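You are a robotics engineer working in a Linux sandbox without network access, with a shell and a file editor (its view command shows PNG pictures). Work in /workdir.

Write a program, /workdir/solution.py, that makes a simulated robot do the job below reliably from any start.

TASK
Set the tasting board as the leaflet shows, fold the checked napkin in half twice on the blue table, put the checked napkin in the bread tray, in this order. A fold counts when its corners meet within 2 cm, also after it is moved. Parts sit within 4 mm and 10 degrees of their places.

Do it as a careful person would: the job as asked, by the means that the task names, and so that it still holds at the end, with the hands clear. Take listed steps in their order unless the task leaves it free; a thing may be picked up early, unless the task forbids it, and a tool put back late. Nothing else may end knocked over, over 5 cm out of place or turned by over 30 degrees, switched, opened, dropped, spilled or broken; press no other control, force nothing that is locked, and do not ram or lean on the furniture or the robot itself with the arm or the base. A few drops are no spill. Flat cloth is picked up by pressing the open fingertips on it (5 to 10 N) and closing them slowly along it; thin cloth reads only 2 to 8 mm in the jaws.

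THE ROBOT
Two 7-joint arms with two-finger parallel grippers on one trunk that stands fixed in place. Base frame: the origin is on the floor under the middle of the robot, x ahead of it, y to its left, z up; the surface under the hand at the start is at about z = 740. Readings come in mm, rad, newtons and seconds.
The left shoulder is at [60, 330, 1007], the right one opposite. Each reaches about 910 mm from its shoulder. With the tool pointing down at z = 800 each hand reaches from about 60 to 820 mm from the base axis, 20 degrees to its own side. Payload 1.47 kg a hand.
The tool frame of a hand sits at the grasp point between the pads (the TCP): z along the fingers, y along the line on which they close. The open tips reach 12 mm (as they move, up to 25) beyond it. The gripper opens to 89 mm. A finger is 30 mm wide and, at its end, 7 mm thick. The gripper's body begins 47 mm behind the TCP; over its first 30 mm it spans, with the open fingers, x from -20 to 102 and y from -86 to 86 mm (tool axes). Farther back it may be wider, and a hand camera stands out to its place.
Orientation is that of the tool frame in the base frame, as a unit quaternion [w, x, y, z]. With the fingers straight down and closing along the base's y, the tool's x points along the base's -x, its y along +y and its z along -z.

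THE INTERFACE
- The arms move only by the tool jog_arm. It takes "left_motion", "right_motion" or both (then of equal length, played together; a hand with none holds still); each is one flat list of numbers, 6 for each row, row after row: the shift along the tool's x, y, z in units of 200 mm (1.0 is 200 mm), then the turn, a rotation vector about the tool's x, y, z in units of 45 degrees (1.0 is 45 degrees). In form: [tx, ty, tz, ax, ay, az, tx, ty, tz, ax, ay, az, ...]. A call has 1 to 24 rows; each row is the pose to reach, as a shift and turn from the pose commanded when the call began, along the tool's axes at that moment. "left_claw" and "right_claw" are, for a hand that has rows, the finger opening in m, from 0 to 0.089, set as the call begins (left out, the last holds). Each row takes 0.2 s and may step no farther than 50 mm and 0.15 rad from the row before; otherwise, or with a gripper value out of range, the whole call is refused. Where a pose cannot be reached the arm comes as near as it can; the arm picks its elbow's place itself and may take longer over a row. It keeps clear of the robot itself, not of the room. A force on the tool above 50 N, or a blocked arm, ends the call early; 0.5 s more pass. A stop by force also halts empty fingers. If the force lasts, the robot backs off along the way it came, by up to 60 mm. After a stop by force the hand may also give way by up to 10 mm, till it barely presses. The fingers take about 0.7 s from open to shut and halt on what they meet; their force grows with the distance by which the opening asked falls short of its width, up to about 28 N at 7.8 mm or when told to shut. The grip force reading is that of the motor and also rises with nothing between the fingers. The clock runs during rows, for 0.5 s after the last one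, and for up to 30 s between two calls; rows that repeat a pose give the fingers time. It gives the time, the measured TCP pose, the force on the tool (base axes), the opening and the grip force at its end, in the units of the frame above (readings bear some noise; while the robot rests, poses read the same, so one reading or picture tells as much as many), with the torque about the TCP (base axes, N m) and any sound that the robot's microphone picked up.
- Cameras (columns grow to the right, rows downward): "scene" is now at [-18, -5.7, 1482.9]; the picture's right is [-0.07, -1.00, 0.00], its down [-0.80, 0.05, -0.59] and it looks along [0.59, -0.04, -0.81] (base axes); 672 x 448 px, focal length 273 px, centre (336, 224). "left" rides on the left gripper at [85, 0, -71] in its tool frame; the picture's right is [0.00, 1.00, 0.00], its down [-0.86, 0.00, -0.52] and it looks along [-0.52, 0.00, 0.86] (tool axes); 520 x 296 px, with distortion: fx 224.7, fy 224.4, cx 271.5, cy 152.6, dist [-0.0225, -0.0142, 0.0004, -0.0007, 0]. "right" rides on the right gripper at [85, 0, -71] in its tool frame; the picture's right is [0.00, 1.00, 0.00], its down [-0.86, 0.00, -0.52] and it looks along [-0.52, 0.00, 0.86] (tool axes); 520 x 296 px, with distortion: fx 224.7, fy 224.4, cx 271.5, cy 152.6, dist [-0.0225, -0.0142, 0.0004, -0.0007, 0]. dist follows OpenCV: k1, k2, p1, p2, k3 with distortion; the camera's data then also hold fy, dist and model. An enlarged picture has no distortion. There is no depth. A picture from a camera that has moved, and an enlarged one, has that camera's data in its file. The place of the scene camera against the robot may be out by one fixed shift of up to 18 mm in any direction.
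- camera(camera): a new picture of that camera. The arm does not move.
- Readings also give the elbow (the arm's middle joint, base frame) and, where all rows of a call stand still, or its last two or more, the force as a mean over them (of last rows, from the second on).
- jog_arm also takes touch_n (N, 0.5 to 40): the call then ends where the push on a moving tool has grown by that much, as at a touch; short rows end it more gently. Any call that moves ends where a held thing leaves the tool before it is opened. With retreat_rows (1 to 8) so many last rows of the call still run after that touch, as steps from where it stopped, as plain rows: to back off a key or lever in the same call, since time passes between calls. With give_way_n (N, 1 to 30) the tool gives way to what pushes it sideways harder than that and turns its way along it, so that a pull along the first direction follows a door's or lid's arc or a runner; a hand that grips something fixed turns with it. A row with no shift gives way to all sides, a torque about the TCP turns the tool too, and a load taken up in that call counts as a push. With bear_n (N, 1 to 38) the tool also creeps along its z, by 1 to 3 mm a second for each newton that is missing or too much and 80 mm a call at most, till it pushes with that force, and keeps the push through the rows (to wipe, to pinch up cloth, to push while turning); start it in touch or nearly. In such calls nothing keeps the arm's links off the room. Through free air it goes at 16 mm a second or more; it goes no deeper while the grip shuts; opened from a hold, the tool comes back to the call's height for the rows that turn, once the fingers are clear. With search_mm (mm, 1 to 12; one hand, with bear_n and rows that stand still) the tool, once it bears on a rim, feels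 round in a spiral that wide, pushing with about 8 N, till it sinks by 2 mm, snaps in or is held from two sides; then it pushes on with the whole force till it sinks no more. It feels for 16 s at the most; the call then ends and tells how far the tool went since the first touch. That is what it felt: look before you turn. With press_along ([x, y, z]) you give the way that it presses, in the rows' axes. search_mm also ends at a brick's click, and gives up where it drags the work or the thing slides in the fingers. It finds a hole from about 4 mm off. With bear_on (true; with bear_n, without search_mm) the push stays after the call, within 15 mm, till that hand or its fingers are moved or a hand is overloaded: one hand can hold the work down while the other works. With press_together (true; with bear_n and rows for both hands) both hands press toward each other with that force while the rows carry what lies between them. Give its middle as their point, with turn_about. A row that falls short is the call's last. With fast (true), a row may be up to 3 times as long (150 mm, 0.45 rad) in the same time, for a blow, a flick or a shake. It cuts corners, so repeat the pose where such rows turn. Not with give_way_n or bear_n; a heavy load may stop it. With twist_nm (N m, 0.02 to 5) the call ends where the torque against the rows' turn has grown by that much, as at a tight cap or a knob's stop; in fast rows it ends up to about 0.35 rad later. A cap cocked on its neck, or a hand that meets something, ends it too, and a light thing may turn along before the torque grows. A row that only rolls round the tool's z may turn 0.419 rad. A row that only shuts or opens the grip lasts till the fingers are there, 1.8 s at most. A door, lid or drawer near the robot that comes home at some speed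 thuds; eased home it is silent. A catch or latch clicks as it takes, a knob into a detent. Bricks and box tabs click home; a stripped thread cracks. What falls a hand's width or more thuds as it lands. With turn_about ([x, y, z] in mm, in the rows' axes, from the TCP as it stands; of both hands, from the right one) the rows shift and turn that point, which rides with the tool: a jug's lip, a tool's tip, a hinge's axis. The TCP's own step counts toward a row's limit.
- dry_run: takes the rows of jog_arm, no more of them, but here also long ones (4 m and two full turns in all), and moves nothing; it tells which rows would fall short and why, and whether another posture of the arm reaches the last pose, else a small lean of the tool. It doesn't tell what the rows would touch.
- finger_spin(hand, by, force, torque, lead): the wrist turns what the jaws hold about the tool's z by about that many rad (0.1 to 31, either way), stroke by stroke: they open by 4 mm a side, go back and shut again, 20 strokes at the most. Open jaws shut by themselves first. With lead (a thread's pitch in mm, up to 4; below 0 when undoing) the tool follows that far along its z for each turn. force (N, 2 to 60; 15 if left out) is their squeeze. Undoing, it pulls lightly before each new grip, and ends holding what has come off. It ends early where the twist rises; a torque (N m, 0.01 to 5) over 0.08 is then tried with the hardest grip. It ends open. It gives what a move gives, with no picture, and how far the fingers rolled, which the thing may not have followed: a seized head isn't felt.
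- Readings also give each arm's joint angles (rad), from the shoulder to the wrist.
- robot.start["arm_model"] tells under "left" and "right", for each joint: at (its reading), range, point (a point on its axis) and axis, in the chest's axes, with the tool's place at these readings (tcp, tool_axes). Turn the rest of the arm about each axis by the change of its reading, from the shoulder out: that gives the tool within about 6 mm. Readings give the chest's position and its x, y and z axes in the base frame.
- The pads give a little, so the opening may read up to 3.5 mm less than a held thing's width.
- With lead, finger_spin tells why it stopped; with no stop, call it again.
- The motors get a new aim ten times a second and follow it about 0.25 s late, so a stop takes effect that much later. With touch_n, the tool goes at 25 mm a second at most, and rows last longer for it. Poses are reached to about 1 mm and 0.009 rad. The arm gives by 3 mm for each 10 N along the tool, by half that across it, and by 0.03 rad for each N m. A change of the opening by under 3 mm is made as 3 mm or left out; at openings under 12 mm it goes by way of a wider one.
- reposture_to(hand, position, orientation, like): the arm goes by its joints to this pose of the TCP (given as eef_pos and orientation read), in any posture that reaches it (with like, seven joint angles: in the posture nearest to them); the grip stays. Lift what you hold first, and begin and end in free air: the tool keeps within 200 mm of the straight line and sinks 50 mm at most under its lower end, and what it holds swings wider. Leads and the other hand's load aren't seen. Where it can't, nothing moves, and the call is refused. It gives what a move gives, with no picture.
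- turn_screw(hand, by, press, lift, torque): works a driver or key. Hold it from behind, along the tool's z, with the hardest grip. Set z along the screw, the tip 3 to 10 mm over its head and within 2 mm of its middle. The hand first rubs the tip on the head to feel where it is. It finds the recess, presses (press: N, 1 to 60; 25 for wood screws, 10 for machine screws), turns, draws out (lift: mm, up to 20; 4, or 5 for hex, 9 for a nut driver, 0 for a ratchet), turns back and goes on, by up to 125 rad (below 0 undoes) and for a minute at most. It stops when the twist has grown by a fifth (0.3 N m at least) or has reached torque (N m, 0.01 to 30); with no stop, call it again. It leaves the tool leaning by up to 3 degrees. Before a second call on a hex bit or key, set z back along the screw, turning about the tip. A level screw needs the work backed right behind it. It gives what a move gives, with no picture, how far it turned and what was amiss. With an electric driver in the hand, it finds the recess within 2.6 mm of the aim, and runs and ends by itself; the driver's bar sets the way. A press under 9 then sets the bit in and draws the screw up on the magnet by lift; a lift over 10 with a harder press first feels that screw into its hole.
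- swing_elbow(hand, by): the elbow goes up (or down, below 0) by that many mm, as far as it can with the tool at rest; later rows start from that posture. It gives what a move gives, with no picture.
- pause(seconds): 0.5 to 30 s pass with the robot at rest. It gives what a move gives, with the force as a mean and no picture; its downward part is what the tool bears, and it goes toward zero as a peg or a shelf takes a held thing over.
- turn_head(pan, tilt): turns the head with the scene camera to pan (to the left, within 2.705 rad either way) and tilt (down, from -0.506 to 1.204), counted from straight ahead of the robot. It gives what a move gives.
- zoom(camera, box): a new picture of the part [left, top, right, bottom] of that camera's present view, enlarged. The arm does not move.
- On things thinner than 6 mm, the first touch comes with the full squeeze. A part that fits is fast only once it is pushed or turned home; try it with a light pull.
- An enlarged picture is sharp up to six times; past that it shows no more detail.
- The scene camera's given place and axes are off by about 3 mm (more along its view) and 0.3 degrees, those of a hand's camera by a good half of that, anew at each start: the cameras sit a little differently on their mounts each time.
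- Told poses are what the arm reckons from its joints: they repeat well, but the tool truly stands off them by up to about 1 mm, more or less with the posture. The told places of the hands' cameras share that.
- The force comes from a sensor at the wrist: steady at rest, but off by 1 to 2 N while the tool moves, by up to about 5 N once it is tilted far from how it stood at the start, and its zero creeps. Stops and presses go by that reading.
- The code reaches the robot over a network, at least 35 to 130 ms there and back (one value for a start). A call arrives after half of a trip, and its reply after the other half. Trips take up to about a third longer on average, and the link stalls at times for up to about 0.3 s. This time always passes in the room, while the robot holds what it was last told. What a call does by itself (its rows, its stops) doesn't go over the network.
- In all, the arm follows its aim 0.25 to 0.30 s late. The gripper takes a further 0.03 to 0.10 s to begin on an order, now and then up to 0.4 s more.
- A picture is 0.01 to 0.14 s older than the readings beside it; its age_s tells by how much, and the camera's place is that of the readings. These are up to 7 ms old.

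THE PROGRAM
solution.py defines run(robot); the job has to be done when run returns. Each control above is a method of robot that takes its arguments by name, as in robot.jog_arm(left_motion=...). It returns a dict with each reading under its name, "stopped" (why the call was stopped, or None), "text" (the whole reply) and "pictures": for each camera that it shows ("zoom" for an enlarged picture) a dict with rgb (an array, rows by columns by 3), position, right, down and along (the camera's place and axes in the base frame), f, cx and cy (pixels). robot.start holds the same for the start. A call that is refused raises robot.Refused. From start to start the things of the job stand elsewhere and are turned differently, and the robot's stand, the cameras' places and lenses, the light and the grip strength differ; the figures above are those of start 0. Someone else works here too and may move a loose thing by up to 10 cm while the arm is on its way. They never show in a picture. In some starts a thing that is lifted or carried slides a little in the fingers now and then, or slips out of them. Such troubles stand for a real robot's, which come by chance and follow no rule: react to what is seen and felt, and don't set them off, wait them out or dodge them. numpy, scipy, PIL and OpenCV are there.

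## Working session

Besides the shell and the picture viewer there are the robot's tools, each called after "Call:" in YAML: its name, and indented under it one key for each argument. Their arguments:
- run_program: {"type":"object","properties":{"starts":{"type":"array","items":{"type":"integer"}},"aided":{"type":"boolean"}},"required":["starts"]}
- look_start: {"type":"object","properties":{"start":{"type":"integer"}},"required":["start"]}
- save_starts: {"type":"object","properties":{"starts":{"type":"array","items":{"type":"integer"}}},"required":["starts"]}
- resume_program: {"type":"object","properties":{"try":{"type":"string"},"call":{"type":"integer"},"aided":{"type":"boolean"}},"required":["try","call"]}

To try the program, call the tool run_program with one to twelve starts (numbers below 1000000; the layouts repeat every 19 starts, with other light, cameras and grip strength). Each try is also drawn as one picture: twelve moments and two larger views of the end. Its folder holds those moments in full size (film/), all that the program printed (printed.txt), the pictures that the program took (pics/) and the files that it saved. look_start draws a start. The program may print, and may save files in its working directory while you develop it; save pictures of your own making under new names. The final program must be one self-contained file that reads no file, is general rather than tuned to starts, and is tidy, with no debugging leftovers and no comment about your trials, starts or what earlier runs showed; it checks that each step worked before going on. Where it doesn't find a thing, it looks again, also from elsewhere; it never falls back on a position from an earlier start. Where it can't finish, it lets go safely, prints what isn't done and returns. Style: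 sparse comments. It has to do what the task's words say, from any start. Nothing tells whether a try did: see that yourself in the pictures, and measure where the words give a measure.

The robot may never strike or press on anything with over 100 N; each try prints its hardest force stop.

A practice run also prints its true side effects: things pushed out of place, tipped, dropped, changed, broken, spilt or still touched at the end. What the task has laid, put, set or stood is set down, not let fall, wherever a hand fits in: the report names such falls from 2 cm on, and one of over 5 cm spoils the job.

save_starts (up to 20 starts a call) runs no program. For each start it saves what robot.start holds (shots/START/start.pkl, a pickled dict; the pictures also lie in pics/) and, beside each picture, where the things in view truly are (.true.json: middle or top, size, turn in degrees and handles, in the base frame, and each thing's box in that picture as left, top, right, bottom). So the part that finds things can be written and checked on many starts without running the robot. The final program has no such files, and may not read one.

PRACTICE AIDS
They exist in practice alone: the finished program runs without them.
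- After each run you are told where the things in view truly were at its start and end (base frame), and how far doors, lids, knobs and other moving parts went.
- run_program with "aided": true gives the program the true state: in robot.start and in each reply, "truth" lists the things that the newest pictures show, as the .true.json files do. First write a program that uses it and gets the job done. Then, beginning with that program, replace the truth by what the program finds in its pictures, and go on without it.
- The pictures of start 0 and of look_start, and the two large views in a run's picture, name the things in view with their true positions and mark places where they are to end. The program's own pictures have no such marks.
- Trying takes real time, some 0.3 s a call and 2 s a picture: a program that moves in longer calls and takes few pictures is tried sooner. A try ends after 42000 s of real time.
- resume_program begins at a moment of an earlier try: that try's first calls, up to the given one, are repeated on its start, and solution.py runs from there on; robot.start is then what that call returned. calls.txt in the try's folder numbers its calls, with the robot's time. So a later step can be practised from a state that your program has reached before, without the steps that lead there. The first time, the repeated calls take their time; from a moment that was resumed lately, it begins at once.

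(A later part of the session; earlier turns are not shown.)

Call:
run_program:
  starts: [112,114,119,120,121,122,123,124]

```text
start 112: the program ran to its end; ended at 737 s after 497 calls; force stops 0; side effects: none; picture: runs/114_start112/film.png
truly, at the start (base frame, mm): beer tasting board middle [696.0, -337.0, 751.0], turned 71.0 degrees; tasting glass middle [493.0, -179.0, 784.0], turned -18.0 degrees; wheat beer card middle [420.0, -358.0, 770.0], turned -90.0 degrees; tasting glass middle [534.0, -323.0, 784.0], turned -154.0 degrees; pale beer card middle [420.0, -225.0, 770.0], turned -90.0 degrees; tasting glass middle [474.0, -523.0, 784.0], turned 129.0 degrees; amber beer card middle [420.0, -424.0, 770.0], turned -90.0 degrees; tasting glass middle [352.0, -210.0, 784.0], turned -144.0 degrees; hoppy beer card middle [420.0, -292.0, 770.0], turned -90.0 degrees; checked napkin middle [563.0, 62.0, 740.0], its own corners [[379.0, 250.0, 741.0], [378.0, -112.0, 741.0], [738.0, -120.0, 741.0], [739.0, 243.0, 741.0]], 100% lying open; blue table top [695.0, 20.0, 740.0], turned -90.0 degrees; bread tray top [591.0, 406.0, 745.0], turned -87.0 degrees
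truly, at the end (base frame, mm): beer tasting board middle [696.0, -336.0, 751.0], turned 71.0 degrees; tasting glass middle [715.0, -228.0, 793.0], turned -18.0 degrees; wheat beer card middle [697.0, -452.0, 774.0], turned 71.0 degrees; tasting glass middle [667.0, -365.0, 793.0], turned -153.0 degrees; pale beer card middle [722.0, -383.0, 774.0], turned -110.0 degrees; tasting glass middle [645.0, -432.0, 793.0], turned 126.0 degrees; amber beer card middle [746.0, -315.0, 774.0], turned 70.0 degrees; tasting glass middle [692.0, -296.0, 793.0], turned -134.0 degrees; hoppy beer card middle [767.0, -248.0, 774.0], turned 71.0 degrees; checked napkin middle [597.0, 409.0, 748.0], its own corners [[702.0, 339.0, 747.0], [697.0, 339.0, 748.0], [703.0, 351.0, 751.0], [697.0, 350.0, 746.0]], 26% lying open; blue table top [695.0, 20.0, 740.0], turned -90.0 degrees; bread tray top [591.0, 406.0, 745.0], turned -87.0 degrees; bread tray middle [591.0, 406.0, 755.0], turned -87.0 degrees
an arm was stopped: stopped in row 3 (right hand): the held thing left the tool; the commanded pose is now the measured one; trying again
an arm was stopped: stopped in row 12 (right hand): the held thing left the tool; the commanded pose is now the measured one; trying again

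start 114: the program ran to its end; ended at 501 s after 374 calls; force stops 0; side effects: none; picture: runs/114_start114/film.png
truly, at the start (base frame, mm): beer tasting board middle [652.0, -414.0, 751.0], turned -76.0 degrees; tasting glass middle [509.0, -237.0, 784.0], turned 14.0 degrees; wheat beer card middle [370.0, -408.0, 770.0], turned -90.0 degrees; tasting glass middle [485.0, -345.0, 784.0], turned -122.0 degrees; pale beer card middle [370.0, -275.0, 770.0], turned -90.0 degrees; tasting glass middle [328.0, -417.0, 784.0], turned -3.0 degrees; amber beer card middle [370.0, -474.0, 770.0], turned -90.0 degrees; tasting glass middle [508.0, -478.0, 784.0], turned 24.0 degrees; hoppy beer card middle [370.0, -342.0, 770.0], turned -90.0 degrees; checked napkin middle [516.0, 5.0, 740.0], its own corners [[325.0, 186.0, 741.0], [338.0, -176.0, 741.0], [698.0, -170.0, 741.0], [685.0, 193.0, 741.0]], 100% lying open; blue table top [645.0, -30.0, 740.0], turned -90.0 degrees; bread tray top [602.0, 366.0, 745.0], turned -98.0 degrees
truly, at the end (base frame, mm): beer tasting board middle [654.0, -414.0, 751.0], turned -77.0 degrees; tasting glass middle [646.0, -304.0, 793.0], turned 14.0 degrees; wheat beer card middle [588.0, -318.0, 774.0], turned -77.0 degrees; tasting glass middle [662.0, -375.0, 793.0], turned -122.0 degrees; pale beer card middle [607.0, -388.0, 774.0], turned -77.0 degrees; tasting glass middle [696.0, -514.0, 793.0], turned 98.0 degrees; amber beer card middle [624.0, -458.0, 774.0], turned -77.0 degrees; tasting glass middle [679.0, -444.0, 793.0], turned 24.0 degrees; hoppy beer card middle [641.0, -527.0, 774.0], turned -77.0 degrees; checked napkin middle [603.0, 370.0, 748.0], its own corners [[684.0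, 272.0, 747.0], [682.0, 274.0, 748.0], [687.0, 284.0, 750.0], [683.0, 286.0, 746.0]], 26% lying open; blue table top [645.0, -30.0, 740.0], turned -90.0 degrees; bread tray top [602.0, 366.0, 745.0], turned -98.0 degrees; domed lid middle [530.0, 835.0, 748.0], turned -90.0 degrees

start 119: the program ran to its end; ended at 714 s after 511 calls; force stops 0; side effects: none; picture: runs/114_start119/film.png
truly, at the start (base frame, mm): beer tasting board middle [687.0, -382.0, 751.0], turned -92.0 degrees; tasting glass middle [538.0, -322.0, 784.0], turned -2.0 degrees; wheat beer card middle [370.0, -408.0, 770.0], turned -90.0 degrees; tasting glass middle [393.0, -593.0, 784.0], turned -136.0 degrees; pale beer card middle [370.0, -276.0, 770.0], turned -90.0 degrees; tasting glass middle [430.0, -224.0, 784.0], turned 31.0 degrees; amber beer card middle [370.0, -474.0, 770.0], turned -90.0 degrees; tasting glass middle [450.0, -400.0, 784.0], turned -139.0 degrees; hoppy beer card middle [370.0, -342.0, 770.0], turned -90.0 degrees; checked napkin middle [525.0, -5.0, 740.0], its own corners [[341.0, 184.0, 741.0], [339.0, -179.0, 741.0], [700.0, -188.0, 741.0], [701.0, 176.0, 741.0]], 100% lying open; blue table top [645.0, -30.0, 740.0], turned -90.0 degrees; bread tray top [602.0, 342.0, 745.0], turned -102.0 degrees; bread tray middle [602.0, 342.0, 755.0], turned -102.0 degrees
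truly, at the end (base frame, mm): beer tasting board middle [688.0, -382.0, 751.0], turned -92.0 degrees; tasting glass middle [705.0, -346.0, 793.0], turned -2.0 degrees; wheat beer card middle [652.0, -272.0, 774.0], turned -92.0 degrees; tasting glass middle [701.0, -490.0, 793.0], turned -135.0 degrees; pale beer card middle [647.0, -344.0, 774.0], turned -92.0 degrees; tasting glass middle [708.0, -273.0, 793.0], turned 30.0 degrees; amber beer card middle [647.0, -416.0, 774.0], turned -92.0 degrees; tasting glass middle [703.0, -417.0, 793.0], turned -139.0 degrees; hoppy beer card middle [645.0, -488.0, 774.0], turned -92.0 degrees; checked napkin middle [604.0, 347.0, 748.0], its own corners [[682.0, 244.0, 747.0], [677.0, 246.0, 748.0], [684.0, 261.0, 751.0], [681.0, 259.0, 746.0]], 26% lying open; blue table top [645.0, -30.0, 740.0], turned -90.0 degrees; bread tray top [602.0, 342.0, 745.0], turned -102.0 degrees; domed lid middle [530.0, 835.0, 748.0], turned -90.0 degrees
an arm was stopped: stopped in row 16 (right hand): the held thing left the tool; the commanded pose is now the measured one; trying again
an arm was stopped: stopped in row 18 (right hand): the held thing left the tool; the commanded pose is now the measured one; trying again

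start 120: the program ran to its end; ended at 542 s after 378 calls; force stops 0; side effects: none; picture: runs/114_start120/film.png
truly, at the start (base frame, mm): beer tasting board middle [534.0, -564.0, 751.0], turned -7.0 degrees; tasting glass middle [562.0, -429.0, 784.0], turned 4.0 degrees; wheat beer card middle [320.0, -458.0, 770.0], turned -90.0 degrees; tasting glass middle [243.0, -266.0, 784.0], turned -96.0 degrees; pale beer card middle [320.0, -326.0, 770.0], turned -90.0 degrees; tasting glass middle [271.0, -533.0, 784.0], turned 89.0 degrees; amber beer card middle [320.0, -524.0, 770.0], turned -90.0 degrees; tasting glass middle [387.0, -284.0, 784.0], turned -137.0 degrees; hoppy beer card middle [320.0, -392.0, 770.0], turned -90.0 degrees; checked napkin middle [438.0, -51.0, 740.0], its own corners [[256.0, 139.0, 741.0], [251.0, -223.0, 741.0], [611.0, -235.0, 741.0], [616.0, 128.0, 741.0]], 100% lying open; blue table top [595.0, -80.0, 740.0], turned -90.0 degrees; bread tray top [493.0, 343.0, 745.0], turned -83.0 degrees
truly, at the end (base frame, mm): beer tasting board middle [534.0, -564.0, 751.0], turned -7.0 degrees; tasting glass middle [572.0, -553.0, 793.0], turned 5.0 degrees; wheat beer card middle [423.0, -590.0, 774.0], turned -7.0 degrees; tasting glass middle [645.0, -560.0, 793.0], turned -95.0 degrees; pale beer card middle [494.0, -599.0, 774.0], turned -7.0 degrees; tasting glass middle [430.0, -534.0, 793.0], turned 89.0 degrees; amber beer card middle [566.0, -608.0, 774.0], turned -7.0 degrees; tasting glass middle [501.0, -542.0, 793.0], turned -136.0 degrees; hoppy beer card middle [637.0, -617.0, 774.0], turned -8.0 degrees; checked napkin middle [494.0, 344.0, 749.0], its own corners [[599.0, 271.0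, 746.0], [589.0, 271.0, 748.0], [590.0, 277.0, 753.0], [598.0, 281.0, 746.0]], 26% lying open; blue table top [595.0, -80.0, 740.0], turned -90.0 degrees; bread tray top [493.0, 343.0, 745.0], turned -83.0 degrees; domed lid middle [480.0, 785.0, 748.0], turned -90.0 degrees; bread tray middle [493.0, 343.0, 755.0], turned -83.0 degrees; domed lid middle [570.0, 785.0, 748.0], turned -90.0 degrees

start 121: the program ran to its end; ended at 497 s after 359 calls; force stops 0; side effects: none; picture: runs/114_start121/film.png
truly, at the start (base frame, mm): beer tasting board middle [686.0, -250.0, 751.0], turned -87.0 degrees; tasting glass middle [541.0, -137.0, 784.0], turned 119.0 degrees; wheat beer card middle [370.0, -308.0, 770.0], turned -90.0 degrees; tasting glass middle [467.0, -220.0, 784.0], turned 8.0 degrees; pale beer card middle [370.0, -175.0, 770.0], turned -90.0 degrees; tasting glass middle [556.0, -398.0, 784.0], turned 128.0 degrees; amber beer card middle [370.0, -374.0, 770.0], turned -90.0 degrees; tasting glass middle [412.0, -475.0, 784.0], turned 50.0 degrees; hoppy beer card middle [370.0, -242.0, 770.0], turned -90.0 degrees; checked napkin middle [555.0, 101.0, 740.0], its own corners [[361.0, 279.0, 741.0], [380.0, -83.0, 741.0], [740.0, -71.0, 741.0], [720.0, 292.0, 741.0]], 100% lying open; blue table top [645.0, 70.0, 740.0], turned -90.0 degrees; bread tray top [496.0, 450.0, 745.0], turned -105.0 degrees; bread tray middle [496.0, 450.0, 755.0], turned -105.0 degrees
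truly, at the end (base frame, mm): beer tasting board middle [687.0, -249.0, 751.0], turned -87.0 degrees; tasting glass middle [698.0, -140.0, 793.0], turned 118.0 degrees; wheat beer card middle [642.0, -143.0, 774.0], turned -87.0 degrees; tasting glass middle [702.0, -212.0, 793.0], turned 7.0 degrees; pale beer card middle [645.0, -215.0, 774.0], turned -87.0 degrees; tasting glass middle [710.0, -356.0, 793.0], turned 131.0 degrees; amber beer card middle [649.0, -287.0, 774.0], turned -87.0 degrees; tasting glass middle [706.0, -284.0, 793.0], turned 49.0 degrees; hoppy beer card middle [653.0, -359.0, 774.0], turned -87.0 degrees; checked napkin middle [497.0, 452.0, 748.0], its own corners [[571.0, 348.0, 747.0], [569.0, 352.0, 748.0], [579.0, 367.0, 752.0], [569.0, 361.0, 746.0]], 27% lying open; blue table top [645.0, 70.0, 740.0], turned -90.0 degrees; bread tray top [496.0, 450.0, 745.0], turned -105.0 degrees; bread tray middle [496.0, 450.0, 755.0], turned -105.0 degrees

start 122: the program ran to its end; ended at 555 s after 408 calls; force stops 0; side effects: none; picture: runs/114_start122/film.png
truly, at the start (base frame, mm): beer tasting board middle [628.0, -309.0, 751.0], turned -86.0 degrees; tasting glass middle [380.0, -339.0, 784.0], turned -169.0 degrees; wheat beer card middle [320.0, -358.0, 770.0], turned -90.0 degrees; tasting glass middle [457.0, -457.0, 784.0], turned -77.0 degrees; pale beer card middle [320.0, -226.0, 770.0], turned -90.0 degrees; tasting glass middle [507.0, -342.0, 784.0], turned -175.0 degrees; amber beer card middle [320.0, -424.0, 770.0], turned -90.0 degrees; tasting glass middle [262.0, -256.0, 784.0], turned 85.0 degrees; hoppy beer card middle [320.0, -292.0, 770.0], turned -90.0 degrees; checked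 napkin middle [497.0, 40.0, 740.0], its own corners [[319.0, 234.0, 741.0], [306.0, -128.0, 741.0], [666.0, -148.0, 741.0], [679.0, 215.0, 741.0]], 100% lying open; blue table top [595.0, 20.0, 740.0], turned -90.0 degrees; bread tray top [574.0, 402.0, 745.0], turned -87.0 degrees; leaflet middle [809.0, -275.0, 873.0], turned -91.0 degrees; bread tray middle [574.0, 402.0, 755.0], turned -87.0 degrees
truly, at the end (base frame, mm): beer tasting board middle [628.0, -309.0, 751.0], turned -86.0 degrees; tasting glass middle [643.0, -271.0, 793.0], turned -169.0 degrees; wheat beer card middle [580.0, -203.0, 774.0], turned -86.0 degrees; tasting glass middle [654.0, -414.0, 793.0], turned -76.0 degrees; pale beer card middle [586.0, -275.0, 774.0], turned -86.0 degrees; tasting glass middle [648.0, -343.0, 793.0], turned -175.0 degrees; amber beer card middle [592.0, -347.0, 774.0], turned -86.0 degrees; tasting glass middle [635.0, -200.0, 793.0], turned 40.0 degrees; hoppy beer card middle [597.0, -419.0, 774.0], turned -85.0 degrees; checked napkin middle [568.0, 408.0, 748.0], its own corners [[668.0, 328.0, 747.0], [664.0, 328.0, 748.0], [669.0, 344.0, 751.0], [663.0, 340.0, 746.0]], 26% lying open; blue table top [595.0, 20.0, 740.0], turned -90.0 degrees; bread tray top [574.0, 402.0, 745.0], turned -87.0 degrees; domed lid middle [480.0, 885.0, 748.0], turned -90.0 degrees; bread tray middle [574.0, 402.0, 755.0], turned -87.0 degrees

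start 123: the program ran to its end; ended at 628 s after 441 calls; force stops 5, the hardest at 57 N; side effects: none; picture: runs/114_start123/film.png
truly, at the start (base frame, mm): beer tasting board middle [585.0, -340.0, 751.0], turned 85.0 degrees; tasting glass middle [462.0, -175.0, 784.0], turned 168.0 degrees; wheat beer card middle [270.0, -308.0, 770.0], turned -90.0 degrees; tasting glass middle [337.0, -490.0, 784.0], turned -4.0 degrees; pale beer card middle [270.0, -176.0, 770.0], turned -90.0 degrees; tasting glass middle [335.0, -360.0, 784.0], turned 42.0 degrees; amber beer card middle [270.0, -374.0, 770.0], turned -90.0 degrees; tasting glass middle [440.0, -444.0, 784.0], turned 89.0 degrees; hoppy beer card middle [270.0, -242.0, 770.0], turned -90.0 degrees; checked napkin middle [441.0, 81.0, 740.0], its own corners [[286.0, 294.0, 741.0], [233.0, -65.0, 741.0], [588.0, -124.0, 741.0], [641.0, 235.0, 741.0]], 100% lying open; blue table top [545.0, 70.0, 740.0], turned -90.0 degrees; bread tray top [476.0, 452.0, 745.0], turned -82.0 degrees; leaflet middle [770.0, -222.0, 873.0], turned -89.0 degrees
truly, at the end (base frame, mm): beer tasting board middle [585.0, -340.0, 751.0], turned 85.0 degrees; tasting glass middle [579.0, -230.0, 793.0], turned 166.0 degrees; wheat beer card middle [616.0, -451.0, 774.0], turned 85.0 degrees; tasting glass middle [572.0, -301.0, 793.0], turned -3.0 degrees; pale beer card middle [622.0, -379.0, 774.0], turned 85.0 degrees; tasting glass middle [566.0, -373.0, 793.0], turned 41.0 degrees; amber beer card middle [629.0, -308.0, 774.0], turned 85.0 degrees; tasting glass middle [559.0, -446.0, 793.0], turned 89.0 degrees; hoppy beer card middle [300.0, -252.0, 752.0], turned -140.0 degrees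; checked napkin middle [441.0, 81.0, 740.0], its own corners [[286.0, 294.0, 741.0], [233.0, -65.0, 741.0], [588.0, -124.0, 741.0], [641.0, 235.0, 741.0]], 100% lying open; blue table top [545.0, 70.0, 740.0], turned -90.0 degrees; bread tray top [476.0, 452.0, 745.0], turned -82.0 degrees; bread tray middle [476.0, 452.0, 755.0], turned -82.0 degrees
an arm was stopped: stopped in row 1 (right hand): the held thing left the tool; the commanded pose is now the measured one; trying again
an arm was stopped: stopped in row 11 (right hand): the held thing left the tool; the commanded pose is now the measured one; trying again
the green card is not where it was; trying again
the green card is not where it was; trying again
the green card is not where it was; trying again
Stopped: the green card is not where it was. Not done: set the tasting board, fold the napkin, put the napkin in the tray.

start 124: the program ran to its end; ended at 572 s after 400 calls; force stops 0; side effects: none; picture: runs/114_start124/film.png
truly, at the start (base frame, mm): beer tasting board middle [666.0, -297.0, 751.0], turned -101.0 degrees; tasting glass middle [515.0, -176.0, 784.0], turned 23.0 degrees; wheat beer card middle [370.0, -308.0, 770.0], turned -90.0 degrees; tasting glass middle [321.0, -152.0, 784.0], turned -11.0 degrees; pale beer card middle [370.0, -175.0, 770.0], turned -90.0 degrees; tasting glass middle [496.0, -290.0, 784.0], turned -99.0 degrees; amber beer card middle [370.0, -374.0, 770.0], turned -90.0 degrees; tasting glass middle [429.0, -403.0, 784.0], turned 141.0 degrees; hoppy beer card middle [370.0, -242.0, 770.0], turned -90.0 degrees; checked napkin middle [547.0, 102.0, 740.0], its own corners [[366.0, 293.0, 741.0], [360.0, -70.0, 741.0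], [719.0, -83.0, 741.0], [725.0, 281.0, 741.0]], 100% lying open; blue table top [645.0, 70.0, 740.0], turned -90.0 degrees; bread tray top [477.0, 481.0, 745.0], turned -110.0 degrees
truly, at the end (base frame, mm): beer tasting board middle [668.0, -297.0, 751.0], turned -101.0 degrees; tasting glass middle [705.0, -193.0, 793.0], turned 24.0 degrees; wheat beer card middle [649.0, -183.0, 774.0], turned -101.0 degrees; tasting glass middle [678.0, -335.0, 793.0], turned -58.0 degrees; pale beer card middle [636.0, -253.0, 774.0], turned -101.0 degrees; tasting glass middle [692.0, -264.0, 793.0], turned -68.0 degrees; amber beer card middle [622.0, -324.0, 774.0], turned -101.0 degrees; tasting glass middle [663.0, -405.0, 793.0], turned 142.0 degrees; hoppy beer card middle [609.0, -394.0, 774.0], turned -101.0 degrees; checked napkin middle [480.0, 481.0, 749.0], its own corners [[541.0, 371.0, 747.0], [535.0, 373.0, 748.0], [546.0, 380.0, 750.0], [539.0, 380.0, 746.0]], 26% lying open; blue table top [645.0, 70.0, 740.0], turned -90.0 degrees; bread tray top [477.0, 481.0, 745.0], turned -110.0 degrees; bread tray middle [477.0, 481.0, 755.0], turned -110.0 degrees
the glass is not where it was; trying again
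```

```bash
cd /workdir && ls && cat mkf.sh && wc -l src/*.py
```

```text
__pycache__
dev
mk.sh
mkc.sh
mkf.sh
pics
runs
shots
solution.py
src
start0
#!/bin/bash
cd /workdir; ./mk.sh src/core.py src/cloth.py src/sight.py src/board.py src/napkin.py src/main.py "$@"
  480 src/board.py
   81 src/cloth.py
  386 src/core.py
   20 src/main.py
  279 src/napkin.py
  337 src/sight.py
 1583 total
```

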